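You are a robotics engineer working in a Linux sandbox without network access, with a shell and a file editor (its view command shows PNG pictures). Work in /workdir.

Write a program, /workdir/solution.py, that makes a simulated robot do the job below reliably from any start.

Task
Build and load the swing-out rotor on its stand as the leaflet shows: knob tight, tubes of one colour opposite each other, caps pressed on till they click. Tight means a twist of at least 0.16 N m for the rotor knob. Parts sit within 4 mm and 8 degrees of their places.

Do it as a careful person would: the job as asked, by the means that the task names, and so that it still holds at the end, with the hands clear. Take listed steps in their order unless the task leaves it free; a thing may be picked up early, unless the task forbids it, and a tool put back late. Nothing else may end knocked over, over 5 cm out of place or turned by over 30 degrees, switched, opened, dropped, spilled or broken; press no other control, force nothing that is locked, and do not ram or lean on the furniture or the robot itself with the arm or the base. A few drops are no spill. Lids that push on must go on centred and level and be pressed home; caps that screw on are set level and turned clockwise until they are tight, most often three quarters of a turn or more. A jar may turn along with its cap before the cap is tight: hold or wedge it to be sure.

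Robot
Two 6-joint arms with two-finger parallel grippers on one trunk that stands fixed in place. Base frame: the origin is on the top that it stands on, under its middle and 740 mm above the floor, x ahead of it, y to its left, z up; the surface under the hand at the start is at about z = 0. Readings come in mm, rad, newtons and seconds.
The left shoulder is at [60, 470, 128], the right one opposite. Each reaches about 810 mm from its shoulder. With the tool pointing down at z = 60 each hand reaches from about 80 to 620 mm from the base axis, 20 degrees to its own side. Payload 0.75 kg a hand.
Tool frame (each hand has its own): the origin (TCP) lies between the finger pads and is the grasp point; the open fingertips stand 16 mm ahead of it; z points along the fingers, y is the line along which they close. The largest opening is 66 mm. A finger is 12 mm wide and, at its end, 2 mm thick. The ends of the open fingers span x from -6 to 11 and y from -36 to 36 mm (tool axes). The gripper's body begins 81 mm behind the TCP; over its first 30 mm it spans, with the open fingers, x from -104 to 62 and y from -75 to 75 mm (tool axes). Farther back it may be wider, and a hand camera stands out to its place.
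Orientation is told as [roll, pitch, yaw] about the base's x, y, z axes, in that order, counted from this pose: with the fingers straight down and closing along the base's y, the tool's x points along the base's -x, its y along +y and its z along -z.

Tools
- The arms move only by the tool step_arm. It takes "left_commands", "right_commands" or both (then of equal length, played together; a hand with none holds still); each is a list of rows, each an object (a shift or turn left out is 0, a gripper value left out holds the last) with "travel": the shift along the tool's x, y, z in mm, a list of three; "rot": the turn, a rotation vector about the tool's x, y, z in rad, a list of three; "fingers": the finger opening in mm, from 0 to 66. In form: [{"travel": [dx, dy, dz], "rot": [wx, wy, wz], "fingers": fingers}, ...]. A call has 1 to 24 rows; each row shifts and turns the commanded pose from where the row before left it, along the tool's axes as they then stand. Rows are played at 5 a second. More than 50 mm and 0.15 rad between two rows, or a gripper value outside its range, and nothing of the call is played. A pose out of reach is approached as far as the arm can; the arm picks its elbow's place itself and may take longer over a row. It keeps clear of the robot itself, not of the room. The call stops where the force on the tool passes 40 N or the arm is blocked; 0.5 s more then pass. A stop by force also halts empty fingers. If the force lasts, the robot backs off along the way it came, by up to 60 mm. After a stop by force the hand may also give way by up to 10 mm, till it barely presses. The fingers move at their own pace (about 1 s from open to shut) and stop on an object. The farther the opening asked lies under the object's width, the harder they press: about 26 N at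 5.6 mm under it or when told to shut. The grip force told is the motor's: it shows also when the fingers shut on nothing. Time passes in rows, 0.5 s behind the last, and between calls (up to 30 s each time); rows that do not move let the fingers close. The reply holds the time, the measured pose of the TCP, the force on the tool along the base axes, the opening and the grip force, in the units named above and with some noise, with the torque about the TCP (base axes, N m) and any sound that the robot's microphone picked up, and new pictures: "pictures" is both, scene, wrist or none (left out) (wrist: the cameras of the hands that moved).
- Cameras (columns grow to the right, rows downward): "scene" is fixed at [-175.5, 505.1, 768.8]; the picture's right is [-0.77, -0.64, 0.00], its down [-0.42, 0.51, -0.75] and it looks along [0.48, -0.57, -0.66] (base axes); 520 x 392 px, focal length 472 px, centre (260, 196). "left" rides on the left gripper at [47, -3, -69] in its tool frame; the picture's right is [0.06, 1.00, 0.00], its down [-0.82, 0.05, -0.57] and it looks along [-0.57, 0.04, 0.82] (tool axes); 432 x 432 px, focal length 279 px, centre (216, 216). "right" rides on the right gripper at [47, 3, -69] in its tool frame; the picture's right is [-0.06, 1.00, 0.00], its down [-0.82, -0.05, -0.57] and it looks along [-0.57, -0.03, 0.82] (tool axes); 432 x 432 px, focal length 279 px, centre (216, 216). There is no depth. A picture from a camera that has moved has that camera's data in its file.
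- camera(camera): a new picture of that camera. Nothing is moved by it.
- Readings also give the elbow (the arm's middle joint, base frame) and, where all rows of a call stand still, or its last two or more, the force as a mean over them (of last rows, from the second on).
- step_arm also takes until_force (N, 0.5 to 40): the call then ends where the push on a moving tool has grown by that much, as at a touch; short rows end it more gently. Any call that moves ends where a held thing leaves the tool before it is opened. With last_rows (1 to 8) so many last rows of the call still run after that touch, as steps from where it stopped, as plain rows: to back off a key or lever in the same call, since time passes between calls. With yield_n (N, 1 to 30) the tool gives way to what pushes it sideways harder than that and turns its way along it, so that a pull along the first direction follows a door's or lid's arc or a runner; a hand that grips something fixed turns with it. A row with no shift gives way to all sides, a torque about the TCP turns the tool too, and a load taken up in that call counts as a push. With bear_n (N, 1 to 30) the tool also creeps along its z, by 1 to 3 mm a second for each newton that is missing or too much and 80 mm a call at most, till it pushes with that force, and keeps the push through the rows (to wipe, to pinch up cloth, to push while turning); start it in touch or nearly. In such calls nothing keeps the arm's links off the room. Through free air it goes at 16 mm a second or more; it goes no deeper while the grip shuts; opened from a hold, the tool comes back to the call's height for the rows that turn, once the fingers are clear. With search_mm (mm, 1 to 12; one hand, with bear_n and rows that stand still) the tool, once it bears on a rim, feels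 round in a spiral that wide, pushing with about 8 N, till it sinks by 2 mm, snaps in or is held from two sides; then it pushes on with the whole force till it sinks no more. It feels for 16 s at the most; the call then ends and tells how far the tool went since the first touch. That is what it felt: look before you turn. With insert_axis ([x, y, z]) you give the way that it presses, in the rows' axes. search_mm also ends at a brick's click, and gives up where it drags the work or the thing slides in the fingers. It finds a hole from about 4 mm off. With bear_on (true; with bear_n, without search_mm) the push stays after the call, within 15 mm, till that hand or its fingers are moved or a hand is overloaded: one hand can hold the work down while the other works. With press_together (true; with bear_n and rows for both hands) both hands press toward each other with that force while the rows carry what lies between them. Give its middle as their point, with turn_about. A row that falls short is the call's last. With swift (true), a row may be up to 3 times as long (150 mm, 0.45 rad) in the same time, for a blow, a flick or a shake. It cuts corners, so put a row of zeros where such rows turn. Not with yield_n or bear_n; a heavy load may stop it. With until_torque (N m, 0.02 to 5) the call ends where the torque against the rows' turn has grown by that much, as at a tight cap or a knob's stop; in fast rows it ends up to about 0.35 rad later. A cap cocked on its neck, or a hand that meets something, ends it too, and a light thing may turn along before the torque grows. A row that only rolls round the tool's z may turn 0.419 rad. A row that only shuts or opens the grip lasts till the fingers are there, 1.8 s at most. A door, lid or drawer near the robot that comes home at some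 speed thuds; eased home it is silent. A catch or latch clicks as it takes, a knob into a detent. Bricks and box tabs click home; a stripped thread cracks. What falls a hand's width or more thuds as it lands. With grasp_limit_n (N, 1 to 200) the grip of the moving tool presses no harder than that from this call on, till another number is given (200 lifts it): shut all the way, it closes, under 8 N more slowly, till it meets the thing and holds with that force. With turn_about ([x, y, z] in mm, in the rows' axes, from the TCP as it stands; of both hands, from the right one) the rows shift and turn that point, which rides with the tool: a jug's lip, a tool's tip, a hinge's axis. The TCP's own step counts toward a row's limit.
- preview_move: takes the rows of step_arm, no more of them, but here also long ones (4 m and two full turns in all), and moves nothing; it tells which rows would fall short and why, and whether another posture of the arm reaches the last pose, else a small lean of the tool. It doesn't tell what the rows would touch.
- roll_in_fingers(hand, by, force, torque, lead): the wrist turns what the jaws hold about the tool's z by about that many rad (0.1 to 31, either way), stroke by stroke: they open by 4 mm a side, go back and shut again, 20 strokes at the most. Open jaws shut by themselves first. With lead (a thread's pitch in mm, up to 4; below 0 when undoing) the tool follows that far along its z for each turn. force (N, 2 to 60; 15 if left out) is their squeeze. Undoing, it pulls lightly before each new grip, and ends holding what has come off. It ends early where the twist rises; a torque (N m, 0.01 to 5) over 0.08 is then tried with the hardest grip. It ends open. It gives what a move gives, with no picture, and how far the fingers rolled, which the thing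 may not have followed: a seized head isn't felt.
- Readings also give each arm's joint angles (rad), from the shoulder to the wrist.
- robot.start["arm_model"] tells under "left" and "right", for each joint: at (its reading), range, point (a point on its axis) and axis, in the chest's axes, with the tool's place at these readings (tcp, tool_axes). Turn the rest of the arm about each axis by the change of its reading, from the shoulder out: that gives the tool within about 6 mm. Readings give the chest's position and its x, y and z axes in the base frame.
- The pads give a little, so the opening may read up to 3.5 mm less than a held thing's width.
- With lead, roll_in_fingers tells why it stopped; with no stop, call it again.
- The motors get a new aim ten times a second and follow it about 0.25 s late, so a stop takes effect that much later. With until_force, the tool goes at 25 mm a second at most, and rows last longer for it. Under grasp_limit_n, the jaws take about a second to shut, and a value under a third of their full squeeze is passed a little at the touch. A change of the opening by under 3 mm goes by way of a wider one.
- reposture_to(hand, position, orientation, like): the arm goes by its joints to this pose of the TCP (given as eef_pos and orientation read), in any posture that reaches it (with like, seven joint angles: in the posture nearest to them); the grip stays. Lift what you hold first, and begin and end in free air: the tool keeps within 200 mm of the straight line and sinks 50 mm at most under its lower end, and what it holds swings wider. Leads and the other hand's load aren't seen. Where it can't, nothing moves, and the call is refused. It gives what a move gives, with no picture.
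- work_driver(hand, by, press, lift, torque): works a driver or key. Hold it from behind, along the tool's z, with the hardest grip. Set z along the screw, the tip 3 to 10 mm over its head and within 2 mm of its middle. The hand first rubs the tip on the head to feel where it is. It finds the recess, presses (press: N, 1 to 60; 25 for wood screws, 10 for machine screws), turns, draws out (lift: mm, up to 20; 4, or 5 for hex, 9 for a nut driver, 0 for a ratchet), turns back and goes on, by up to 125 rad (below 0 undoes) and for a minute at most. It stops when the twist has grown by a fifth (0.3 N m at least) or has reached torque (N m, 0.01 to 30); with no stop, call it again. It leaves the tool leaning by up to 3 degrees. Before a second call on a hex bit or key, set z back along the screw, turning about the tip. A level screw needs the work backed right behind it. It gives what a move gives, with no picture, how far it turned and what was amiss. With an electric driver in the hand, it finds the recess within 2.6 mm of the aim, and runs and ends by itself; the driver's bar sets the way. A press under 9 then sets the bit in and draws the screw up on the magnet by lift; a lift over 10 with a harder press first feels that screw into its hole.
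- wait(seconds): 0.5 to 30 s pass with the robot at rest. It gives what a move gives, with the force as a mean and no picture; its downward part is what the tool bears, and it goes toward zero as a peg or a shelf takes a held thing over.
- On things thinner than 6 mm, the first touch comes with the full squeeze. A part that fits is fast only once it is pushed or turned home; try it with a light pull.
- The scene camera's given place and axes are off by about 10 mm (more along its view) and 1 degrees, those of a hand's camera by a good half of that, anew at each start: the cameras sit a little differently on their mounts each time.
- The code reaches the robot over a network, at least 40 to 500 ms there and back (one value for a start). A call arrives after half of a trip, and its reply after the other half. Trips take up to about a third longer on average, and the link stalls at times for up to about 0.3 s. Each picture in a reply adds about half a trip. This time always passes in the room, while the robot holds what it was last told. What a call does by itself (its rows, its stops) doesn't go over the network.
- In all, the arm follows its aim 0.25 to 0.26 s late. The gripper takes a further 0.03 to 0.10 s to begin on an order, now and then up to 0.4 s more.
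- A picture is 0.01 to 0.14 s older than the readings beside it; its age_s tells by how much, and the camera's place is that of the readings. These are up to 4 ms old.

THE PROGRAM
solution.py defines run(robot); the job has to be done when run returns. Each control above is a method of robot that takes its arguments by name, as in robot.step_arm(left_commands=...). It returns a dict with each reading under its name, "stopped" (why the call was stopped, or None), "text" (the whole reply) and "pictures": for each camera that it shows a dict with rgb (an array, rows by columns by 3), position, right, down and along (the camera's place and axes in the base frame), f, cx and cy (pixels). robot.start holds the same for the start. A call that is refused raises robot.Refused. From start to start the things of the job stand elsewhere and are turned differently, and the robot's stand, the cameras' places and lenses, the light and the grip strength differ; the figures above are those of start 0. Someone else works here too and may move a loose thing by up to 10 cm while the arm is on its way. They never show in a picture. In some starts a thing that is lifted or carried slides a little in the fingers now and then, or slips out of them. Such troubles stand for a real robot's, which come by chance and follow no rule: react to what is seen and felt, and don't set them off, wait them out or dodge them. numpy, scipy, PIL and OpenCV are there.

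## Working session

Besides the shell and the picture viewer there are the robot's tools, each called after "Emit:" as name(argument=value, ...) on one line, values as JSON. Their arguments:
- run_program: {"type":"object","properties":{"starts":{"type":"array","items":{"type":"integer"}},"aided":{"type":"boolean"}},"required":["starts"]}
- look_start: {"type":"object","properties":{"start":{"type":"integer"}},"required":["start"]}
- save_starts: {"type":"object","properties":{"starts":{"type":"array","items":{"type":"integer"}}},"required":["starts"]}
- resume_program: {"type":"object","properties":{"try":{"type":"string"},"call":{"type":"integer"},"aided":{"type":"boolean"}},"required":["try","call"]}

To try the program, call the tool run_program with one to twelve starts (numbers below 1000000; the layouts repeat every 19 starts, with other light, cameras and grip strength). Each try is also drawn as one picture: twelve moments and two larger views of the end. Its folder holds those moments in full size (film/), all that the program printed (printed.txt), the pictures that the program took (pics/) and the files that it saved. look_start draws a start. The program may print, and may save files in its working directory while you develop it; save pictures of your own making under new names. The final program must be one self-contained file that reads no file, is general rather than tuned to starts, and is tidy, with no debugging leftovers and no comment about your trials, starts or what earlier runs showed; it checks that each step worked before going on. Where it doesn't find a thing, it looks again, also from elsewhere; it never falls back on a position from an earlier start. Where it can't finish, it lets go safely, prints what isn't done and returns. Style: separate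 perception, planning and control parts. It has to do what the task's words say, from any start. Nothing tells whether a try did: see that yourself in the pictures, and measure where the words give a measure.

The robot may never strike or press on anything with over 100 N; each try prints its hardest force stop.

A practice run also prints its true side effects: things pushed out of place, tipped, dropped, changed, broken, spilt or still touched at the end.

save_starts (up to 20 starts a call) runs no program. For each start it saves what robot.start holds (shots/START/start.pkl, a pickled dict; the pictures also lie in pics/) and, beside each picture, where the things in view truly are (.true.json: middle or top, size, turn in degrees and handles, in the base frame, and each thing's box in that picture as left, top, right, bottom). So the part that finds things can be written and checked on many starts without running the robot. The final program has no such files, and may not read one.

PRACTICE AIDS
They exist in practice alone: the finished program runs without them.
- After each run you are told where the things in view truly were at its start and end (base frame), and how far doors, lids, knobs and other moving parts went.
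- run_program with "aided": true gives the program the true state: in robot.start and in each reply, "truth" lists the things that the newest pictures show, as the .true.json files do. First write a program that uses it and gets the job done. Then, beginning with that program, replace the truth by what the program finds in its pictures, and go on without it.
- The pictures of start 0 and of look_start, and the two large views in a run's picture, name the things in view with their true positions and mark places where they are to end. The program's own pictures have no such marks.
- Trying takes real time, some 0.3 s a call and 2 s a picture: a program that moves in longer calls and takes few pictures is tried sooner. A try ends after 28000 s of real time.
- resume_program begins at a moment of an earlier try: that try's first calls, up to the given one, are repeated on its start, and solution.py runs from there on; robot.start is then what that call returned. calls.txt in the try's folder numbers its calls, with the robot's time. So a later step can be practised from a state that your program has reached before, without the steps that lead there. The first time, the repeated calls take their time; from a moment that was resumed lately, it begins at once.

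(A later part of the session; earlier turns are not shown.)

```bash
cd /workdir; cat src/25_body.py src/30_views.py src/35_fitting.py src/40_calibration.py
```

```text
# ======================================================================================
# Geometry: the robot's body
# ======================================================================================

WIDE_OPEN = 66.0
PINCH_POINT = np.array([2.5, 0, 8])  # the middle of the finger pads in tool axes

# Balls (x, y, z, radius) that cover the links, with room to spare everywhere but at the fingers.
FINGER_BALLS = np.array([(1, 1, 14, 2), (6, 1, 14, 2), (-0.5, 3, 7, 3.5), (6.5, 3, 7, 3.5), (-2, 4.5, -1, 5.5), (7, 4.5, -1, 5.5),
                         (-5, 7, -12, 8), (9, 7, -12, 8), (-9, 9, -25, 11), (11, 9, -25, 11),
                         (-15, 12, -41, 14), (15, 12, -41, 14), (-17, 13, -60, 17), (17, 13, -60, 17)])
HAND_BALLS = np.array([(x, y, -87, 23) for x in (-17, 12) for y in (-62, -31, 0, 31, 62)]
                      + [(-95, 0, -112, 38), (-55, 0, -115, 35), (50, 0, -82, 22), (0, 0, -120, 40),
                         (0, 0, -155, 46), (0, 0, -200, 42)])
FOREARM_BALLS = np.array([(x, 0, 0, 40) for x in range(45, 300, 45)])
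UPPER_ARM_BALLS = np.array([(0, 0, z, 38) for z in (160, 200, 240)]
                           + [(x, y, z, r) for x, z, r in ((10, 285, 30), (60, 300, 34)) for y in (-30, 30)])
ARM_BASES = shift(60, np.array([-470, 470]))
TRUNK = Shape("trunk", 1, 600, 900,
              [Drum(52, 0, 45), Drum(34, 0, 95), Drum(22, 0, 900, shift(3, 0, 70) @ turn("y", -17 * DEG))]
              + [solid for base in ARM_BASES for solid in (Drum(102, 0, 22, base), Block((-260, -100, 0), (0, 100, 22), base),
                                                           Drum(68, 0, 160, base), Block((-260, -60, 0), (0, 60, 80), base))],
              [], "dark", [])
# The room that the robot's own controller keeps free round the bases of its arms.
BERTH = Shape("berth", 1, 600, 102, [Drum(radius, 0, height, base) for base in ARM_BASES
                                     for radius, height in ((117, 85), (104, 102))], [], "dark", [])


@dataclass
class Balls:
    centres: np.ndarray
    radii: np.ndarray

    def hides(self, points, eye):
        along = points - eye
        share = np.clip((self.centres - eye) @ along.T / np.sum(along**2, axis=1), 0, 1)
        return np.any(norm(eye + share[..., None] * along - self.centres[:, None]) < self.radii[:, None], axis=0)

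    def distance(self, points):
        return np.min(cdist(points, self.centres) - self.radii, axis=1)


def arm_balls(chain, joints, opening):
    """The balls of an arm in one posture, or in each of a stack of postures."""
    upper, fore, tool = chain.frames(joints)
    finger = FINGER_BALLS + [0, opening / 2, 0, 0]
    links = [(tool, finger), (tool, finger * [1, -1, 1, 1]), (tool, HAND_BALLS), (fore, FOREARM_BALLS), (upper, UPPER_ARM_BALLS)]
    return Balls(np.concatenate([apply(frame, balls[:, :3]) for frame, balls in links], axis=-2),
                 np.concatenate([balls[:, 3] for _, balls in links]))


def skin(shape):
    """Points all over the outside of a part."""
    return np.vstack([shape.outline(np.array(eye))[::5, :3] for eye in ((400, 0, -200), (-200, 350, 200), (-200, -350, 0))])


# ======================================================================================
# Perception: pictures
# ======================================================================================

class ArmModel:
    """Where an arm and its camera truly are, given its joint readings."""

    # Spread of the joint offsets, the shoulder's pose and the camera's mount.
    SPREAD = np.r_[0.01, 0.01, 0.01, 0.04, 0.04, 0.05,
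                   1.5, 1.5, 1.0, 0.007, 0.007, 0.0001,
                   5.0, 5.0, 8.0, 0.012, 0.012, 0.012]

    def __init__(self, start, side):
        self.side = side
        self.readings = Readings(start, side)
        camera = start["pictures"][side]
        axes = Rotation.from_matrix(np.column_stack([camera["right"], camera["down"], camera["along"]]))
        self.told_mount = inverse(self.readings.tool(start)) @ make_pose(axes.as_matrix(), camera["position"])
        self.set_errors(np.zeros(len(self.SPREAD)))
        self.table_colour = np.ones(3)

    def with_errors(self, errors):
        chain = Chain(nudge(self.readings.chain.shoulder, errors[6:12]), errors[:6])
        return chain, nudge(self.told_mount, errors[12:])

    def set_errors(self, errors):
        self.errors = errors
        self.chain, self.mount = self.with_errors(errors)

    def camera_slopes(self, joints):
        """How the camera's pose changes with each error, for a stack of postures."""
        cameras = self.chain.tool(joints) @ self.mount
        slopes = []
        for step in np.diag(self.SPREAD * 1e-3):
            chain, mount = self.with_errors(self.errors + step)
            moved = chain.tool(joints) @ mount
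            spin = Rotation.from_matrix(moved[:, :3, :3] @ cameras[:, :3, :3].transpose(0, 2, 1))
            slopes.append(np.c_[(moved - cameras)[:, :3, 3], spin.as_rotvec()] / step.sum())
        return np.stack(slopes, axis=-1)


# Colours by their brightness, warmth and redness, each as a log ratio to the table's colour.
COLOURS = {
    "table": lambda light, warm, red: (light > -0.9) & (np.abs(warm) < 0.1),
    "milky": lambda light, warm, red: (light > -0.6) & (warm > 0.04) & (warm < 0.18),
    "grey": lambda light, warm, red: (light > -0.6) & (warm > 0.14) & (warm < 0.4),
    "dark": lambda light, warm, red: (light < -0.7) & (np.abs(warm) < 0.4),
    "black": lambda light, warm, red: (light < np.where(warm > 0.15, 0.0, -0.7)) & (np.abs(warm) < 0.4),
    "yellow": lambda light, warm, red: (warm > 0.45) & (red < 0.5),
    "red": lambda light, warm, red: red > 0.6,
    "blue": lambda light, warm, red: warm < -0.3,
}


def finger_corners(opening):
    """The corners of both fingers in tool axes."""
    sections = [(16, -1, 8, 0, 2), (0, -7, 12, 0, 9), (-20, -16, 19, 1, 17), (-48, -28, 28, 3, 24), (-62, -28, 28, 3, 24)]
    finger = np.array([(x, opening / 2 + y, z) for z, *sizes in sections for x in sizes[:2] for y in sizes[2:]])
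    return finger, finger * [1, -1, 1]


def read_pixels(image, pixels):
    column = np.clip(pixels[..., 0] + 0.5, 0, image.shape[1] - 1).astype(int)
    row = np.clip(pixels[..., 1] + 0.5, 0, image.shape[0] - 1).astype(int)
    return image[row, column]


class View:
    """One picture of a hand camera, with the posture that it was taken in."""

    JITTER = np.array([0.15, 0.15, 0.15, 0.0005, 0.0005, 0.0005])

    def __init__(self, model, reply):
        picture = reply["pictures"][model.side]
        self.model = model
        self.rgb = np.ascontiguousarray(picture["rgb"], dtype=np.uint8)
        self.smooth = cv2.GaussianBlur(self.rgb.astype(np.float32), (0, 0), 0.6)
        self.grain = 1.0 + 1.5 * np.percentile(norm(np.diff(self.smooth[:200], axis=1)), 40)
        self.focal = picture["f"]
        self.centre = np.array([picture["cx"], picture["cy"]]) - 0.5
        self.joints = model.readings.joints(reply)
        self.opening = reply[model.side + "_gripper_width"]
        self.jitter = np.zeros(6)
        self.screens = []  # things that blocked the sight at that moment only
        self.place()

    def place(self):
        """Brings the camera's pose up to date with the arm model."""
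        self.camera = nudge(self.model.chain.tool(self.joints) @ self.model.mount, self.jitter)
        self.tool = self.camera @ inverse(self.model.mount)
        self.eye = self.camera[:3, 3]
        self.open_sight = np.zeros(self.rgb.shape[:2], np.uint8)
        self.open_sight[3:-3, 3:-3] = 1
        for corners in finger_corners(self.opening):
            hull = cv2.convexHull(np.round(self.project(apply(self.tool, corners))[0]).astype(np.int32))
            cv2.fillConvexPoly(self.open_sight, hull, 0)
            cv2.polylines(self.open_sight, [hull], True, 0, 9)

    @cached_property
    def edge_fields(self):
        """Each pixel's edge direction, sharp and blurred, as cosine and sine of the doubled angle in per cent."""
        fields = []
        for blur in (0.9, 2.2):
            image = cv2.GaussianBlur(self.smooth, (0, 0), blur)
            slope = (cv2.Sobel(image, -1, 1, 0) + 1j * cv2.Sobel(image, -1, 0, 1)) * (0.5 + blur) / 8
            doubled = np.sum(slope**2, axis=-1)
            strength = np.abs(doubled).astype(np.float32)
            rivals = cv2.GaussianBlur(strength, (0, 0), 2 * blur)
            doubled *= 100 / (strength + 0.2 * rivals + self.grain**2)
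            fields.append(np.dstack([doubled.real, doubled.imag]).round().astype(np.int8))
        return fields

    def has_colour(self, pixels, colour):
        red, green, blue = np.moveaxis(np.log(read_pixels(self.smooth, pixels) / self.model.table_colour + 0.05), -1, 0)
        return COLOURS[colour](green, red - blue, red - green)

    def project(self, points):
        """Pixels and depths of points."""
        local = (points - self.eye) @ self.camera[:3, :3]
        depth = local[..., 2]
        return local[..., :2] / np.maximum(depth, 1.0)[..., None] * self.focal + self.centre, depth

    def shows(self, pixels):
        return read_pixels(self.open_sight, pixels) > 0

    def rays(self, pixels):
        flat = (np.asarray(pixels, float) - self.centre) / self.focal
        return unit(np.concatenate([flat, np.ones_like(flat[..., :1])], axis=-1) @ self.camera[:3, :3].T)

    def pixel_slopes(self, points):
        """How each point's pixel moves with the point (n x 2 x 3)."""
        axes = self.camera[:3, :3].T
        local = (points - self.eye) @ axes.T
        depth = np.maximum(local[:, 2], 1.0)[:, None, None]
        return self.focal / depth * (axes[:2] - local[:, :2, None] / depth * axes[2])


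def nudge_slopes(point_slopes, levers):
    """Turns slopes by a point's place into slopes by the nudge of the body that carries it."""
    levers = levers.reshape(levers.shape[:1] + (1,) * (point_slopes.ndim - 2) + (3,))
    return np.concatenate([point_slopes, np.cross(levers, point_slopes)], axis=-1)


# ======================================================================================
# Perception: fitting a part's outline to the edges in pictures
# ======================================================================================

@dataclass
class Match:
    points: np.ndarray
    slopes: np.ndarray  # how each weighted offset changes as its point moves
    offsets: np.ndarray
    hits: float


@dataclass
class Fit:
    pose: np.ndarray
    support: float  # the share of the outline in view that lies on edges
    evidence: int  # how many outline points were in view
    doubt: np.ndarray  # the standard deviation of each of the six ways to move


def in_the_way(part, others, view):
    """The things that may stand between a camera and a part."""
    eye, along = view.eye, part.middle - view.eye
    found = list(view.screens)
    for other in others:
        share = np.clip((other.middle - eye) @ along / (along @ along), 0, 1)
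        if other is not part and other.shape.opaque and norm(eye + share * along - other.middle) < other.size + part.size * share:
            found.append(other)
    return found


def visible_outline(shape, pose, view, screens):
    """A part's edge points that a view shows, with their pixels and normals."""
    edges = carry_edges(pose, shape.outline(apply(inverse(pose), view.eye)))
    points = edges[:, :3]
    pixels, depth = view.project(points)
    along = view.project(points + edges[:, 3:])[0] - pixels
    seen = view.shows(pixels) & (depth > 20) & (norm(along) * depth > 0.2 * view.focal)
    for screen in screens:
        seen &= ~screen.hides(points, view.eye)
    return points[seen], pixels[seen], unit(along[seen, ::-1] * [1, -1])


def edge_offsets(view, pixels, normals, reach):
    """How far along each normal the likeliest edge lies, and how clear it is (0 to 1)."""
    steps = np.arange(-math.ceil(reach) - 1.5, math.ceil(reach) + 1.6, 0.5)
    across = pixels[:, None] + steps[:, None] * normals[:, None]
    profile = sum(cv2.remap(view.smooth, np.float32(across + aside * normals[:, None, ::-1] * [1, -1]), None,
                            cv2.INTER_CUBIC, borderMode=cv2.BORDER_REPLICATE) for aside in (-1.5, 0, 1.5)) / 3
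    slope = norm(profile[:, 2:] - profile[:, :-2])
    before, here, after = slope[:, :-2], slope[:, 1:-1], slope[:, 2:]
    offsets = steps[2:-2] + 0.25 * (after - before) / np.maximum(2 * here - before - after, 1e-6)
    clarity = np.where((here > before) & (here >= after), here**2 / (here**2 + view.grain**2), 0)
    best = np.argmax(clarity * here**0.25 * np.exp(-(steps[2:-2] / reach) ** 2), axis=1)
    rows = np.arange(len(pixels))
    return np.clip(offsets[rows, best], -reach, reach), clarity[rows, best]


def match_outline(shape, pose, view, screens, slack):
    """Pairs the outline of a part, which may be off by slack mm, with the edges in one view."""
    points, pixels, normals = visible_outline(shape, pose, view, screens)
    if len(points) == 0:
        return Match(points, points, np.zeros(0), 0.0)
    scale = view.focal / np.median(norm(points - view.eye))
    reach = max(slack * scale, 1.5 + 0.5 * scale)
    offsets, clarity = edge_offsets(view, pixels, normals, reach)
    weight = np.sqrt(clarity) / (1 + (offsets / (0.35 * reach)) ** 2) / (0.8 + 0.4 * scale)
    slopes = np.einsum("ni,nij->nj", normals * weight[:, None], view.pixel_slopes(points))
    return Match(points, slopes, offsets * weight, clarity @ np.exp(-(offsets / (0.9 + 0.3 * scale)) ** 2))


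def fit_part(part, views, others, spread, pivot=None, slack=4.0):
    """Refines a part's pose. It may shift and turn by about spread, in the axes of the pivot."""
    pivot = part.pose if pivot is None else pivot
    carried = inverse(pivot) @ part.pose
    screens = [in_the_way(part, others, view) for view in views]
    firmness = np.diag(1 / np.maximum(spread, 1e-5) ** 2)
    motion, pose = np.zeros(6), part.pose
    for share in (1, 1, 0.7, 0.5, 0.3, 0.15, 0, 0):
        matrix, gradient = firmness.copy(), -firmness @ motion
        matches = [match_outline(part.shape, pose, view, own, share * slack) for view, own in zip(views, screens)]
        for match in matches:
            slopes = nudge_slopes(match.slopes @ pivot[:3, :3], apply(inverse(pivot), match.points) - motion[:3])
            matrix += slopes.T @ slopes
            gradient += slopes.T @ match.offsets
        motion += np.linalg.solve(matrix, gradient)
        pose = pivot @ nudge(np.eye(4), motion) @ carried
    evidence = sum(len(match.points) for match in matches)
    return Fit(pose, sum(match.hits for match in matches) / max(evidence, 1), evidence, np.sqrt(np.diag(np.linalg.inv(matrix))))


def colour_agreement(part, views, others):
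    """The share of a part's visible marks that have its colour."""
    marks, agreeing = apply(part.pose, part.shape.colour_points), []
    for view in views:
        pixels, depth = view.project(marks)
        seen = view.shows(pixels) & (depth > 20)
        for screen in in_the_way(part, others, view):
            seen &= ~screen.hides(marks, view.eye)
        agreeing += list(view.has_colour(pixels[seen], part.shape.colour))
    return np.mean(agreeing) if agreeing else 0.5


def views_of(part, views, most=8):
    """The views that show a part best."""
    showing = []
    for view in views:
        pixels, depth = view.project(apply(part.pose, part.shape.colour_points))
        share = np.mean(view.shows(pixels) & (depth > 20))
        if share > 0.3:
            showing.append((norm(part.middle - view.eye) / share, view))
    return [view for _, view in sorted(showing, key=lambda entry: entry[0])[:most]]


# ======================================================================================
# Perception: self-calibration
# ======================================================================================

def find_features(view):
    grey = cv2.cvtColor(view.rgb, cv2.COLOR_RGB2GRAY)
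    grey = cv2.convertScaleAbs(grey, alpha=200 / max(np.percentile(grey, 98), 50))
    finder = cv2.SIFT_create(nfeatures=600, contrastThreshold=0.02, enable_precise_upscale=True)
    keys, codes = finder.detectAndCompute(grey, view.open_sight)
    if codes is None:
        return np.zeros((0, 2)), np.zeros((0, 128), np.float32)
    return np.array([key.pt for key in keys]), np.sqrt(codes / codes.sum(axis=1, keepdims=True))


def match_features(view_a, features_a, view_b, features_b):
    """Index pairs of features that look alike and agree with one motion of the camera."""
    nothing = np.zeros((2, 0), int)
    if min(len(features_a[0]), len(features_b[0])) < 15:
        return nothing
    distance = np.sqrt(np.maximum(2 - 2 * features_a[1] @ features_b[1].T, 0))
    planes = unit(np.cross(view_a.rays(features_a[0]), view_b.eye - view_a.eye))
    leeway = 0.1 + 15 / max(norm(view_b.eye - view_a.eye), 1)
    distance[np.abs(planes @ view_b.rays(features_b[0]).T) > leeway] = 2
    nearest = np.partition(distance, 1, axis=1)
    a = np.flatnonzero((nearest[:, 0] < 0.75 * nearest[:, 1]) & (nearest[:, 0] < 0.5))
    b = distance[a].argmin(axis=1)
    if len(a) < 15:
        return nothing
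    _, fits = cv2.findEssentialMat((features_a[0][a] - view_a.centre) / view_a.focal,
                                   (features_b[0][b] - view_b.centre) / view_b.focal,
                                   np.eye(3), cv2.RANSAC, 0.995, 1 / view_a.focal, 200)
    if fits is None or fits.sum() < 14:
        return nothing
    return np.array([a, b])[:, fits.ravel() > 0]


class Landmarks:
    """Points of the room that several pictures show."""

    def __init__(self, views):
        self.views = views
        features = [find_features(view) for view in views]
        first = np.cumsum([0] + [len(pixels) for pixels, _ in features])
        links = np.hstack([match_features(views[i], features[i], views[j], features[j]) + first[[[i], [j]]]
                           for i, j in itertools.combinations(range(len(views)), 2)])
        graph = sparse.coo_matrix((np.ones(links.shape[1]), tuple(links)), shape=(first[-1], first[-1]))
        track = connected_components(graph, directed=False)[1]
        owner = np.repeat(np.arange(len(views)), np.diff(first))
        pixels = np.vstack([pixels for pixels, _ in features])
        rays = np.vstack([view.rays(found[0]) for view, found in zip(views, features)])
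        eyes = np.array([view.eye for view in views])[owner]
        points, sightings = [], []
        for number in np.flatnonzero(np.bincount(track) >= 3):
            seen = np.flatnonzero(track == number)
            across = np.eye(3) - rays[seen, :, None] * rays[seen, None, :]
            if len(set(owner[seen])) < 0.85 * len(seen) or np.linalg.eigvalsh(across.sum(axis=0))[0] < 0.02:
                continue
            point = np.linalg.solve(across.sum(axis=0), np.einsum("nij,nj->i", across, eyes[seen]))
            seen = seen[norm(unit(point - eyes[seen]) - rays[seen]) < 0.12]
            if len(seen) >= 3 and norm(point - eyes[seen]).min() > 100:
                sightings += [(len(points), index) for index in seen]
                points.append(point)
        self.points = np.array(points).reshape(-1, 3)
        self.point_of, chosen = np.array(sightings, int).reshape(-1, 2).T
        self.view_of, self.pixels = owner[chosen], pixels[chosen]

    def misses(self):
        """Each sighting's miss in pixels and its slopes by the point."""
        miss, slopes = np.zeros((len(self.pixels), 2)), np.zeros((len(self.pixels), 2, 3))
        for index, view in enumerate(self.views):
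            mine = self.view_of == index
            points = self.points[self.point_of[mine]]
            miss[mine] = view.project(points)[0] - self.pixels[mine]
            slopes[mine] = view.pixel_slopes(points)
        return miss, slopes

    def normal_equations(self, tolerance):
        """Least-squares terms for the cameras' nudges, and a function that makes the points follow."""
        miss, by_point = self.misses()
        weight = 1 / (0.4 * np.sqrt(1 + (norm(miss) / tolerance) ** 2))
        miss, by_point = miss * weight[:, None], by_point * weight[:, None, None]
        eyes = np.array([view.eye for view in self.views])
        by_view = -nudge_slopes(by_point, self.points[self.point_of] - eyes[self.view_of])
        rows = np.arange(len(miss) + 1)
        views = sparse.bsr_matrix((by_view, self.view_of, rows), shape=(miss.size, 6 * len(eyes))).tocsr()
        points = sparse.bsr_matrix((by_point, self.point_of, rows), shape=(miss.size, self.points.size)).tocsr()
        blocks = np.zeros((len(self.points), 3, 3)) + 1e-4 * np.eye(3)
        np.add.at(blocks, self.point_of, by_point.transpose(0, 2, 1) @ by_point)
        order = np.arange(len(blocks) + 1)
        yielding = sparse.bsr_matrix((np.linalg.inv(blocks), order[:-1], order)).tocsr()
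        coupling, pull = views.T @ points, points.T @ miss.ravel()

        def follow(step):
            self.points -= (yielding @ (pull + coupling.T @ step)).reshape(-1, 3)

        matrix = (views.T @ views - coupling @ yielding @ coupling.T).toarray()
        return matrix, views.T @ miss.ravel() - coupling @ (yielding @ pull), follow

    def sure_points(self):
        good = np.bincount(self.point_of, norm(self.misses()[0]) < 0.8, len(self.points))
        return self.points[good >= 3]


class Outlines:
    """Parts that stand on the table and that several pictures show."""

    def __init__(self, views, parts, others):
        self.views, self.parts, self.others = views, parts, others

    def normal_equations(self, tolerance):
        """Least-squares terms for the cameras' nudges, and a function that makes the parts follow."""
        size = 6 * len(self.views)
        matrix, gradient, followers = np.zeros((size, size)), np.zeros(size), []
        for part in self.parts:
            own = np.diag(1 / np.array([10, 10, 0.2, 1e-5, 1e-5, 0.1 if part.shape.period else 1e-5]) ** 2)
            pull, coupling = own[2] * part.foot[2], np.zeros((size, 6))
            for view in views_of(part, self.views, 14):
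                match = match_outline(part.shape, part.pose, view, in_the_way(part, self.others, view), tolerance)
                rows = slice(6 * self.views.index(view), 6 * self.views.index(view) + 6)
                by_part = nudge_slopes(match.slopes, match.points - part.foot)
                by_view = -nudge_slopes(match.slopes, match.points - view.eye)
                own += by_part.T @ by_part
                pull -= by_part.T @ match.offsets
                coupling[rows] = by_view.T @ by_part
                matrix[rows, rows] += by_view.T @ by_view
                gradient[rows] -= by_view.T @ match.offsets
            yielding = np.linalg.inv(own)
            matrix -= coupling @ yielding @ coupling.T
            gradient -= coupling @ yielding @ pull
            followers.append((part, yielding @ pull, yielding @ coupling.T))

        def follow(step):
            for part, drift, response in followers:
                part.pose = nudge(part.pose, -drift - response @ step)

        return matrix, gradient, follow


def calibrate(models, views, sources, tolerances):
    """Adjusts the arm models until all pictures agree about the landmarks and outlines."""
    size = len(ArmModel.SPREAD)
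    shared = size * len(models)
    firmness = 1 / np.r_[np.tile(ArmModel.SPREAD, len(models)), np.tile(View.JITTER, len(views))] ** 2
    errors = np.concatenate([model.errors for model in models] + [view.jitter for view in views])
    for tolerance in tolerances:
        matrices, gradients, followers = zip(*[source.normal_equations(tolerance) for source in sources])
        effect = np.zeros((len(views), 6, len(models), size))
        for index, model in enumerate(models):
            own = [view.model is model for view in views]
            effect[own, :, index] = model.camera_slopes(np.array([view.joints for view in views])[own])
        effect = np.hstack([effect.reshape(-1, shared), np.eye(6 * len(views))])
        step = -np.linalg.solve(effect.T @ sum(matrices) @ effect + np.diag(firmness),
                                effect.T @ sum(gradients) + firmness * errors)
        for follow in followers:
            follow(effect @ step)
        errors = errors + step
        for model, own_errors in zip(models, errors[:shared].reshape(-1, size)):
            model.set_errors(own_errors)
        for view, jitter in zip(views, errors[shared:].reshape(-1, 6)):
            view.jitter = jitter
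            view.place()
```

```bash
cd /workdir; cat src/45_search.py
```

```text
# ======================================================================================
# Perception: finding the parts and the bounds of the room
# ======================================================================================

LOG, FLIPS = [], []  #dbg
RACK_FLOOR = 4.5
RACK_HOLES = np.array([(x, 0, 0) for x in (-63, -21, 21, 63)])
# The supports from which a fit is worth a closer look, will do after one, and needs none.
FAINT, CONVINCING, CERTAIN = 0.35, 0.53, 0.62


def table_grid(x_range, y_range, spacing=4.0):
    x, y = np.meshgrid(np.arange(*x_range, spacing), np.arange(*y_range, spacing), indexing="ij")
    return np.stack([x, y, np.zeros_like(x)], axis=-1)


def learn_table_colour(model, views):
    spots = table_grid((120, 400), (-450, 250), 10).reshape(-1, 3)
    samples = []
    for view in views:
        if view.model is model:
            pixels = view.project(spots)[0]
            samples.append(read_pixels(view.smooth, pixels)[view.shows(pixels)])
    model.table_colour = np.median(np.vstack(samples), axis=0)


class Sight:
    """What a view can show beside and in front of the known things."""

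    def __init__(self, view, known):
        self.view = view
        self.screens = [thing for thing in known if thing.shape in (LEAFLET, TRUNK)] + view.screens
        self.range = view.open_sight * np.uint16(700)
        for thing in sorted(known, key=lambda thing: -norm(thing.middle - view.eye)):
            if thing.shape.opaque and thing not in self.screens:
                for solid in thing.shape.solids:
                    pixels, depth = view.project(apply(thing.pose, solid.corners))
                    if depth.min() > 20:
                        cv2.fillConvexPoly(self.range, cv2.convexHull(np.int32(pixels.round())), int(depth.mean()))

    def rows(self, points):
        """Which of these points lie in or near the picture, with nothing large before them."""
        view = self.view
        pixels, depth = view.project(points)
        rows = np.flatnonzero((depth > 40) & (depth < 700) & (np.abs(pixels - view.centre).max(axis=1) < 1.1 * view.centre[0]))
        for screen in self.screens:
            rows = rows[~screen.hides(points[rows], view.eye)]
        return rows

    def shows(self, pixels, depth):
        return depth < read_pixels(self.range, pixels)


def colour_share(points, colour, sights):
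    """For each row of points, the share of their sightings that have the colour."""
    agreeing, seen = np.zeros(len(points)), np.zeros(len(points))
    for sight in sights:
        rows = sight.rows(points.mean(axis=1))
        pixels, depth = sight.view.project(points[rows])
        shown = sight.shows(pixels, depth)
        agreeing[rows] += np.mean(shown & sight.view.has_colour(pixels, colour), axis=1)
        seen[rows] += np.mean(shown, axis=1)
    return agreeing / (seen + 0.2)


def edge_score(shape, poses, sights):
    """For each of many poses, how well the edges in the views follow a rough outline."""
    turns_freely = shape is not ROTOR
    eye = [230, 0, shape.height / 2 + 300 * round(poses[:, 2, 2].mean())] if turns_freely else 1000 * UP
    edges = shape.outline(np.array(eye))
    edges = edges[::1 + len(edges) // 70]
    total, seen = np.zeros(len(poses)), np.zeros(len(poses))
    for sight in sights:
        view, rows = sight.view, sight.rows(apply(poses, [[0, 0, shape.height / 2]])[:, 0])
        facing = poses[rows]
        if turns_freely:
            toward = np.einsum("ni,nij->nj", view.eye - facing[:, :3, 3], facing[:, :3, :3])
            facing = facing @ turn("z", np.arctan2(toward[:, 1], toward[:, 0]))
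        pixels, depth = view.project(apply(facing, edges[:, :3]))
        along = unit(view.project(apply(facing, edges[:, :3] + edges[:, 3:]))[0] - pixels) @ [1, -1j]
        sharp, blurred = (read_pixels(field, pixels) @ [0.01, 0.01j] for field in view.edge_fields)
        shown = sight.shows(pixels, depth)
        total[rows] -= np.mean(shown * np.real(np.where(depth > 190, sharp, blurred) * along**2), axis=1)
        seen[rows] += np.mean(shown, axis=1)
    return total / (seen + 0.5)


def resting_poses(shape, posture):
    """The ways in which a part can rest with its middle over the origin."""
    if posture == "lying":
        return turn("z", np.arange(0, 360, 10) * DEG) @ shape.lying_pose
    spins = turn("z", np.arange(0, 90, 5 if shape is ROTOR else 90) * DEG)
    if posture == "inverted":
        return spins @ shape.end_for_end
    return spins @ shift(z=RACK_FLOOR if shape in TUBES else 0)


def ranked_variants(part, variants, views, others):
    """Several poses of a part, those first whose outline the views bear out best."""
    screens = [in_the_way(part, others, view) for view in views]

    def merit(pose):
        matches = [match_outline(part.shape, pose, view, own, 0) for view, own in zip(views, screens)]
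        return sum(match.hits - 0.4 * len(match.points) for match in matches)

    return sorted(variants, key=merit, reverse=True)


def best_variant(part, variants, views, others):
    return ranked_variants(part, variants, views, others)[0]


def fit_resting(part, views, others, slack=6.0, level=0.5):
    """Fits a part that is not held; level is the doubt about the table's height."""
    lying = part.posture == "lying"
    wobble = 0.04 if part.shape in TUBES else 0.02 if lying else 0
    spread = [10, 10, level, wobble, wobble, 0.2 if lying or part.shape.period else 0]
    return fit_part(part, views, others, [4, 4, 3, 0.07, 0.07, 0.1] if part.perched else spread, shift(*part.middle), slack)


def fit_with_spin(part, views, others, level):
    """Fits a part that is not held, and searches for its spin where that shows only faintly."""
    fit = fit_resting(part, views, others, level=level)
    if part.shape in (BUCKET, STAND) and fit.support > FAINT:
        spun = best_variant(part, fit.pose @ turn("z", np.arange(-0.5, 0.5, 1 / 60) * part.shape.period), views, others)
        return max(fit_resting(Part(part.shape, spun), views, others, 1.5, level), fit, key=lambda fit: fit.support)
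    return fit


def bore_evidence(part, views, others):
    """How much the views speak for a dark bore in an adapter's top; below 0 they show a plain face."""
    points = apply(part.pose, np.vstack([ring(radius, part.shape.height, 8) for radius in (3, 12.5)])[:, :3])
    total = 0.0
    for view in views:
        pixels = view.project(points)[0]
        hidden = any(screen.hides(points, view.eye).any() for screen in in_the_way(part, others, view))
        if unit(view.eye - part.top) @ part.pose[:3, 2] > 0.25 and view.shows(pixels).all() and not hidden:
            bore, rim = np.median(read_pixels(view.smooth, pixels)[:, 1].reshape(2, -1), axis=1) + 1
            total += 35 * np.clip(math.log(rim / bore) - 0.15, -0.15, 0.15)
    return total


def fit_either_way(part, views, others, level=0.5):
    """Fits a part that is not held, and turns it end for end if the views clearly ask for that."""
    shape = part.shape

    def merit(fit):
        return fit.evidence * (fit.support - 0.5) + (bore_evidence(Part(shape, fit.pose), views, others) if shape is ADAPTER else 0)

    fit = fit_with_spin(part, views, others, level)
    if shape in (BUCKET, ADAPTER, CAP) and fit.support > FAINT:
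        turned = fit_with_spin(Part(shape, fit.pose @ shape.end_for_end), views, others, level)
        FLIPS.append((shape.name, merit(fit) - merit(turned)))  #dbg
        if merit(turned) > merit(fit) + 2:
            return turned
    return fit


@dataclass
class Sighting:
    part: Part
    support: float
    merit: float


def confirm(shape, guess, views, known, level):
    """Takes a roughly found part to its exact pose."""
    views = views_of(Part(shape, guess), views)
    fit = fit_either_way(Part(shape, guess), views, known, level)
    if FAINT < fit.support < CERTAIN + 0.06:
        retries = [fit_resting(Part(shape, shift(*aside) @ fit.pose), views, known, 3, level) for aside in ring(4, 0, 5)[:, :3]]
        fit = max(fit, *retries, key=lambda fit: fit.support)
    part = Part(shape, fit.pose)
    merit = fit.support * colour_agreement(part, views, known) * fit.evidence / (fit.evidence + 30)
    return Sighting(part, fit.support * min(0.7 + fit.evidence / 120, 1), merit)


def unoccupied(shape, points, known):
    """Whether the known things leave room for the middle of a part at each of these points."""
    gaps = [thing.distance(points) for thing in known if not (shape in TUBES and thing.shape is RACK)]
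    return np.min(gaps, axis=0) > min(shape.radius, shape.height / 2, 20) - 4


def pose_scores(shape, poses, sights, most):
    """Scores by colour and edges for those of the poses that match best in colour, and 0 for the others."""
    share = colour_share(apply(poses, shape.colour_points), shape.colour, sights)
    likely = np.argsort(-share)[:min(np.sum(share > 0.35), most)]
    scores = np.zeros(len(poses))
    for rows in np.array_split(likely, 1 + len(likely) // 1500) if len(likely) else ():
        scores[rows] = share[rows] * edge_score(shape, poses[rows], sights)
    return scores


def resting_guesses(shape, posture, spots, sights, known):
    """Poses in which a part may rest on the table, with their scores."""
    rests = resting_poses(shape, posture)
    core = apply(rests[0], [[0, 0, shape.height / 2]])
    spots = spots[unoccupied(shape, spots + core, known)]
    if shape in TUBES and posture == "lying":
        lids = apply(rests, [np.mean(shape.colour_points, axis=0)])[:, 0]
        rests, core = shift(*-lids[:, :2].T) @ rests, lids[:1] * UP
    if len(rests) > 1:
        spots = spots[colour_share(spots[:, None] + core, shape.colour, sights) > 0.5]
    guesses = []
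    for rest in rests:
        poses = shift(*spots.T) @ rest
        scores = pose_scores(shape, poses, sights, 16000 // len(rests))
        guesses.append((poses[scores > 0], scores[scores > 0]))
    return tuple(map(np.concatenate, zip(*guesses)))


def peaks(shape, poses, scores, most):
    """The best scoring poses that lie apart from each other."""
    middles, scores = apply(poses, [[0, 0, shape.height / 2]])[:, 0], scores.copy()
    found = []
    while len(found) < most and scores.max(initial=0) > 0.08:
        found.append(scores.argmax())
        scores[norm(middles - middles[found[-1]]) < 1.5 * shape.radius] = 0
    return found


def tumbled_guesses(shape, spots, sights, known):
    """Poses in which a part may lean on or lie over other things, with their scores."""
    chance = np.random.default_rng(len(sights))
    cloud = spots[chance.integers(len(spots), size=300000)] + np.outer(chance.uniform(4, 160, 300000), UP)
    gaps = np.min([thing.distance(cloud) for thing in known], axis=0)
    cloud = cloud[(gaps > 3) & (gaps < 1.7 * shape.height + shape.radius)]
    weights = colour_share(cloud[:, None], shape.colour, sights) ** 8 + 1e-9
    poses = shift(*chance.choice(cloud, 40000, p=weights / weights.sum()).T)
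    poses[:, :3, :3] = Rotation.from_quat(chance.normal(size=(len(poses), 4))).as_matrix()
    poses = poses @ shift(*-chance.choice(shape.colour_points, len(poses)).T)
    middle = shift(z=shape.height / 2)

    def scores_of(poses, most):
        return pose_scores(shape, poses, sights, most) * unoccupied(shape, (poses @ middle)[:, :3, 3], known)

    def climb(family, scores):
        for spread in (6, 4, 2.5, 1.5):
            steps = chance.normal(0, spread, (400, 6)) / np.repeat([1, 0.6 * max(shape.height, 2 * shape.radius)], 3)
            steps[:8] = 0
            parents = itertools.cycle(family[np.argsort(-scores)[:8]] @ middle)
            family = np.array([nudge(parent, step) for parent, step in zip(parents, steps)]) @ inverse(middle)
            scores = scores_of(family, 300)
        return family[scores.argmax()], scores.max()

    scores, middles = scores_of(poses, 5000), (poses @ middle)[:, :3, 3]
    guesses = [climb(poses, scores * (norm(middles - middles[index]) < 25)) for index in peaks(shape, poses, 2 * scores, 6)]
    return np.array([pose for pose, _ in guesses]).reshape(-1, 4, 4), np.array([score for _, score in guesses])


def search(shape, posture, spots, views, known, most, level=0.5):
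    """Looks for parts of one kind over spots of the table; returns the sightings, the best first."""
    sights = [Sight(view, known) for view in views]
    if posture == "tumbled":
        poses, scores = tumbled_guesses(shape, spots, sights, known)
    else:
        poses, scores = resting_guesses(shape, posture, spots, sights, known)
    sightings = [confirm(shape, poses[index], views, known, level) for index in peaks(shape, poses, scores, most)]
    LOG.extend((shape.name, posture, *s.part.middle.round().astype(int).tolist(), round(scores[i], 2), round(s.merit, 2), round(s.support, 2), round(lean(s.part.pose) / DEG)) for s, i in zip(sightings, peaks(shape, poses, scores, most)))  #dbg
    return sorted((sighting for sighting in sightings if sighting.support > FAINT), key=lambda sighting: -sighting.merit)


def find_leaflet(stand, landmarks, views):
    """The leaflet leans behind the stand and carries most of the landmarks."""
    printed = landmarks[(landmarks[:, 0] > stand.foot[0] + 60) & (np.abs(landmarks[:, 1] - stand.foot[1]) < 250)]
    guess = shift(np.median(printed @ LEAFLET_SLANT[:3, 0]) / LEAFLET_SLANT[0, 0], stand.foot[1])
    fits = [fit_part(Part(LEAFLET, guess @ shift(y=aside)), views, [], [5, 30, 0, 0, 0, 0.05], slack=12)
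            for aside in (-36, -18, 0, 18, 36)]
    return Part(LEAFLET, max(fits, key=lambda fit: fit.support).pose)


def find_walls(leaflet, views):
    """The walls behind the leaflet and to its right begin where the table's colour ends."""
    walls = []
    for heading, span in ((0, (-420, -230)), (-90, (-300, 60))):
        frame = leaflet.pose @ turn("z", heading * DEG)
        strips = table_grid((0, 800), span, 4)[:, ::4]
        share = colour_share(apply(frame, strips), "table", [Sight(view, [leaflet]) for view in views])
        walls.append(Part(WALL, frame @ shift(strips[np.argmax(np.cumsum(share - 0.35)), 0, 0])))
    return walls


def find_rack(tubes, views):
    """The rack, from the tubes that stand in it."""
    feet = np.array([tube.foot for tube in tubes]) * [1, 1, 0]
    poses = np.array([shift(*feet[0]) @ turn("z", angle * DEG) @ shift(*-hole) for angle in range(0, 180, 2) for hole in RACK_HOLES])
    misses = np.array([cdist(feet, holes).min(axis=1).max() for holes in apply(poses, RACK_HOLES)])
    rack = Part(RACK, poses[misses.argmin()])
    views = views_of(rack, views)
    rack.pose = best_variant(rack, poses[misses < misses.min() + 2], views, tubes)
    rack.pose = fit_resting(rack, views, tubes).pose
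    return rack
```

```bash
cd /workdir; cat src/48_scene.py
```

```text
# ======================================================================================
# Perception: keeping track of the table
# ======================================================================================

POSTURES = {"upright": (ADAPTER, BUCKET, ROTOR, *TUBES, COLLAR, KNOB, CAP),
            "lying": (ADAPTER, BUCKET, *TUBES, COLLAR, KNOB, CAP),
            "inverted": (KNOB, CAP),
            "tumbled": (ADAPTER, BUCKET, ROTOR, *TUBES, COLLAR, KNOB, CAP)}
NEIGHBOUR_PATCH = Shape("neighbour's patch", 1, 3000, 80, [Block((-1000, 440, 0), (1000, 1000, 80))], [], "grey", [], opaque=False)
PLAY = {ROTOR: turn("z", np.arange(-8, 9) * DEG),
        BUCKET: shift(*np.meshgrid([0, -2, 2, -4, 4, -6, 6], [0, -1.7, 1.7])).reshape(-1, 4, 4)}


def sits_right(pose, place):
    """Whether a part in this pose is in its place, or rests there waiting to be fastened."""
    offset = Part(place.shape, pose).top - Part(place.shape, place.pose).top
    unfastened_rise = {KNOB: 6, CAP: 2}.get(place.shape, 0)
    return norm(offset[:2]) < 5.5 and -3.5 < offset[2] < 3.5 + unfastened_rise and lean(pose) < 6 * DEG


class Scene:
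    """What is known of the table."""

    KINDS = POSTURES["upright"]

    def __init__(self, models):
        self.models = models
        self.things = [Part(TRUNK, np.eye(4))]
        self.stand = None
        self.spots = table_grid((-70, 720), (-760, 420)).reshape(-1, 3)  # where parts are looked for
        self.floor = self.spots  # where parts may be put down
        self.hints = []  # sightings of missing parts that need a closer look, the best first

    def all_of(self, *shapes):
        return [thing for thing in self.things if thing.shape in shapes]

    def loose(self, *shapes):
        return [part for part in self.all_of(*shapes or self.KINDS) if part.seat is None]

    def mounted(self, *shapes):
        return [part for part in self.all_of(*shapes) if part.seat or part is self.stand]

    def missing(self):
        return [shape for shape in self.KINDS if len(self.all_of(shape)) < shape.number]

    def unfastened(self):
        return [part for part in self.mounted(KNOB, CAP) if not part.fastened]

    def rotor_skew(self):
        """How far the rotor stands turned from the middle of its play on the stand."""
        return wrap(bearing(self.mounted(ROTOR)[0].pose[:, 0]) - bearing(self.stand.pose[:, 0]), STAND.period)

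    def places(self, step):
        """All places that a step of the leaflet has so far."""
        shapes, carrier, offsets = step
        places = []
        for seat in self.mounted(carrier):
            quarter = round((bearing(seat.foot - self.stand.foot) - wrap(bearing(self.stand.pose[:, 0]), STAND.period)) / STAND.period)
            places += [Place(shapes[quarter % len(shapes)], seat, offset) for offset in offsets]
        return places

    def open_places(self):
        """The empty places of the first step of the leaflet that has any."""
        for step in LEAFLET_STEPS:
            places = [place for place in self.places(step)
                      if all(norm(part.foot - place.pose[:3, 3]) > 30 for part in self.mounted(place.shape))]
            if places:
                return places
        return []

    def place_of(self, part):
        places = [place for step in LEAFLET_STEPS for place in self.places(step) if place.shape is part.shape]
        return min(places, key=lambda place: norm(place.pose[:3, 3] - part.foot))

    def riders(self, part):
        return [thing for thing in self.things if thing.seat is part]

    def move(self, part, pose):
        """Gives a part a new pose and takes along what is mounted on it."""
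        for rider in self.riders(part):
            self.move(rider, pose @ inverse(part.pose) @ rider.pose)
        part.pose = pose

    def learn(self, views):
        """Calibrates the arms and finds the room and the parts in a first round of pictures."""
        landmarks = Landmarks(views)
        calibrate(self.models, views, [landmarks], (20, 10, 5, 3, 2, 1, 1, 0.7, 0.5, 0.5))
        for model in self.models:
            learn_table_colour(model, views)
        stands = search(STAND, "upright", self.spots, views, self.things, 3, level=5)
        if not stands or stands[0].support < CONVINCING:
            raise Trouble("the stand was not found")
        self.stand = stands[0].part
        leaflet = find_leaflet(self.stand, landmarks.sure_points(), views)
        walls = find_walls(leaflet, views)
        self.things += [self.stand, leaflet, *walls, Part(NEIGHBOUR_PATCH, shift(y=self.stand.foot[1]))]
        for shapes, level in ((self.KINDS[:3], 5), (self.KINDS, 0.5)):
            self.find(shapes, views, ["upright"], level)
            standing = self.all_of(STAND, ROTOR, BUCKET, ADAPTER, COLLAR, KNOB)
            calibrate(self.models, views, [landmarks, Outlines(views, standing, self.things)], (3, 2, 1, 0.5, 0.5))
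        leaflet.pose = find_leaflet(self.stand, landmarks.sure_points(), views).pose
        for wall, refound in zip(walls, find_walls(leaflet, views)):
            wall.pose = refound.pose
        self.update(views)
        spots, sights = self.spots[self.spots[:, 0] > 60][::3], [Sight(view, [leaflet]) for view in views]
        self.floor = spots[colour_share(spots[:, None] + ring(25, 0, 6)[:, :3], "table", sights) > 0.45]

    def update(self, views, examined=()):
        """Forgets the loose parts that are gone from their places, and looks for all that are missing."""
        for part in self.loose():
            fit = self.fit_loose(part, views_of(part, views))
            if fit.support > CONVINCING - 0.05:
                part.pose = fit.pose
            elif fit.evidence > 25:
                note('gone', part.shape.name, part.middle, fit.support, fit.evidence)  #dbg
                self.things.remove(part)
        for rotor in self.mounted(ROTOR):
            self.refit_mounted(rotor, views_of(rotor, views))
        for shape in self.KINDS:
            for place in self.open_places():
                part, place = Part(shape, place.pose), place if place.shape is shape else place.lent_to(shape)
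                if place and shape in self.missing() and self.settle_on(part, place, views_of(part, views), CONVINCING):
                    self.things.append(part)
        self.find(self.KINDS, views, examined=examined)

    def find(self, shapes, views, postures=POSTURES, level=0.5, examined=()):
        """Adds the missing parts that the views show; less proof will do at points that were examined closely."""
        self.hints = []
        for posture, shape in itertools.product(postures, shapes):
            wanted = shape.number - len(self.all_of(shape))
            if wanted and shape in POSTURES[posture]:
                sightings = search(shape, posture, self.spots, views, self.things, wanted + 2, level)
                self.things += [sighting.part for sighting in sightings if sighting.support > CERTAIN][:wanted]
                self.hints += sightings
        self.hints.sort(key=lambda hint: -hint.merit)
        for hint in filter(self.could_be, self.hints):
            if hint.support > CONVINCING and any(norm(point - hint.part.middle) < 40 for point in examined):
                self.things.append(hint.part)
        self.hints = list(filter(self.could_be, self.hints))
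        racked = [tube for tube in self.loose(*TUBES) if tube.posture == "upright" and not tube.perched]
        if any(all(rack.distance(tube.foot) > 0 for rack in self.all_of(RACK)) for tube in racked) or len(racked) == 4:
            self.things[:] = [thing for thing in self.things if thing.shape is not RACK] + [find_rack(racked, views)]

    def could_be(self, hint):
        return hint.part.shape in self.missing() and unoccupied(hint.part.shape, hint.part.middle, self.things)

    def unseen_floor(self, views):
        """The free spots of the table that too few of the views show."""
        spots = self.spots[::23] + [0, 0, 20]
        spots = spots[np.min([thing.distance(spots) for thing in self.things], axis=0) > 12]
        sightings = np.zeros(len(spots))
        for view in views:
            sight = Sight(view, self.things)
            rows = sight.rows(spots)
            sightings[rows] += sight.shows(*view.project(spots[rows]))
        return spots[sightings < 3]

    def others(self, part):
        return [thing for thing in self.things if thing is not part]

    def fit_loose(self, part, views):
        return fit_either_way(part, views, self.others(part))

    def vanished(self, views):
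        """The loose parts whose places these views show empty."""
        fits = [(part, fit_resting(part, views, self.things)) for part in self.loose()]
        return [part for part, fit in fits if fit.evidence > 40 and fit.support < 0.22]

    def fit_held(self, part, tool, views):
        """Fits a part in the fingers, where it may have slid down, spun, or swung about the pinch."""
        pinch = tool @ shift(*PINCH_POINT)
        others = self.others(part)

        def fit_from(guess, slack=4.0):
            return fit_part(Part(part.shape, guess), views, others, [2, 0.7, 2, 0.02, 0.1, 0.03], pinch, slack)

        def merit(fit):
            return fit.support + 0.25 * part.shape.opaque * colour_agreement(Part(part.shape, fit.pose), views, others)

        slips = [shift(z=-slide) @ pinch @ turn("y", swing * DEG) @ inverse(pinch) @ part.pose
                 for slide in (-6, -3, 0, 3, 6, 9, 12, 16) for swing in (0, -3, 3, -6, 6, -10, 10, -15, 15, -21, 21, -28, 28)]
        steady = fit_from(part.pose)
        slipped = max(map(fit_from, ranked_variants(part, slips, views, others)[:4]), key=merit)
        fit = slipped if merit(slipped) > merit(steady) + 0.06 and slipped.support > steady.support else steady
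        if part.shape.period:
            fit = fit_from(best_variant(part, fit.pose @ turn("z", np.arange(-24, 25, 2) * DEG), views, others), 1.0)
        return fit

    def refit_mounted(self, part, views):
        """Follows a mounted part, and the parts that carry it, within their play."""
        if part.seat not in (None, self.stand):
            self.refit_mounted(part.seat, views)
        others = self.others(part)
        guess = Part(part.shape, best_variant(part, part.pose @ PLAY.get(part.shape, np.eye(4)[None]), views, others))
        spread = [1, 1, 0.3, 0, 0, 0.02 * (part.shape.period > 0)]
        fit = fit_part(guess, views, others, spread, shift(*guess.top), 3.0)
        note('  seat', part.shape.name, difference(fit.pose, part.pose) * U6, fit.support, fit.evidence)  #dbg
        if fit.support > CONVINCING and fit.evidence > 25:
            self.move(part, fit.pose)

    def sighting_at(self, place, views, others):
        """The best fit of a part in a place, or perched above it."""
        part = Part(place.shape, place.pose)
        raised = best_variant(part, shift(z=np.arange(0, 42, 3)) @ part.pose, views, others)
        home, perched = (fit_part(Part(part.shape, guess), views, others, [2, 2, 4, 0.03, 0.03, 0.05], shift(*part.top), 5)
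                         for guess in (part.pose, raised))
        fit = perched if perched.support > home.support + 0.1 else home
        note(' SETTLE', part.shape.name, Part(part.shape, fit.pose).top - part.top, lean(fit.pose) / DEG, fit.support, fit.evidence); snap('done', views[:2], part.shape, fit.pose, others)  #dbg
        return fit

    def settle_on(self, part, place, views, least_support):
        """Looks for a part at a place. If it is seen, it gets its pose and, if it sits right, its seat."""
        self.refit_mounted(place.seat, views)
        others = self.others(part)
        fit = self.sighting_at(place, views, others)
        if fit.support < least_support or fit.evidence < 15:
            return False
        if part.shape in TUBES and colour_agreement(Part(part.shape, fit.pose), views, others) < 0.4:
            return False
        part.seat = place.seat if sits_right(fit.pose, place) and not place.stopover else None
        part.pose = levelled(fit.pose, part.shape.height) if sits_right(fit.pose, place) else fit.pose
        return True

    def askew(self, views):
        """The mounted parts that these views show out of their places."""
        parts = []
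        for part in self.mounted(ROTOR, KNOB, BUCKET, CAP):
            self.refit_mounted(part.seat, views)
            fit = self.sighting_at(self.place_of(part), views, self.others(part))
            if fit.support < 0.35 or not sits_right(fit.pose, self.place_of(part)):
                parts.append(part)
        return parts
```

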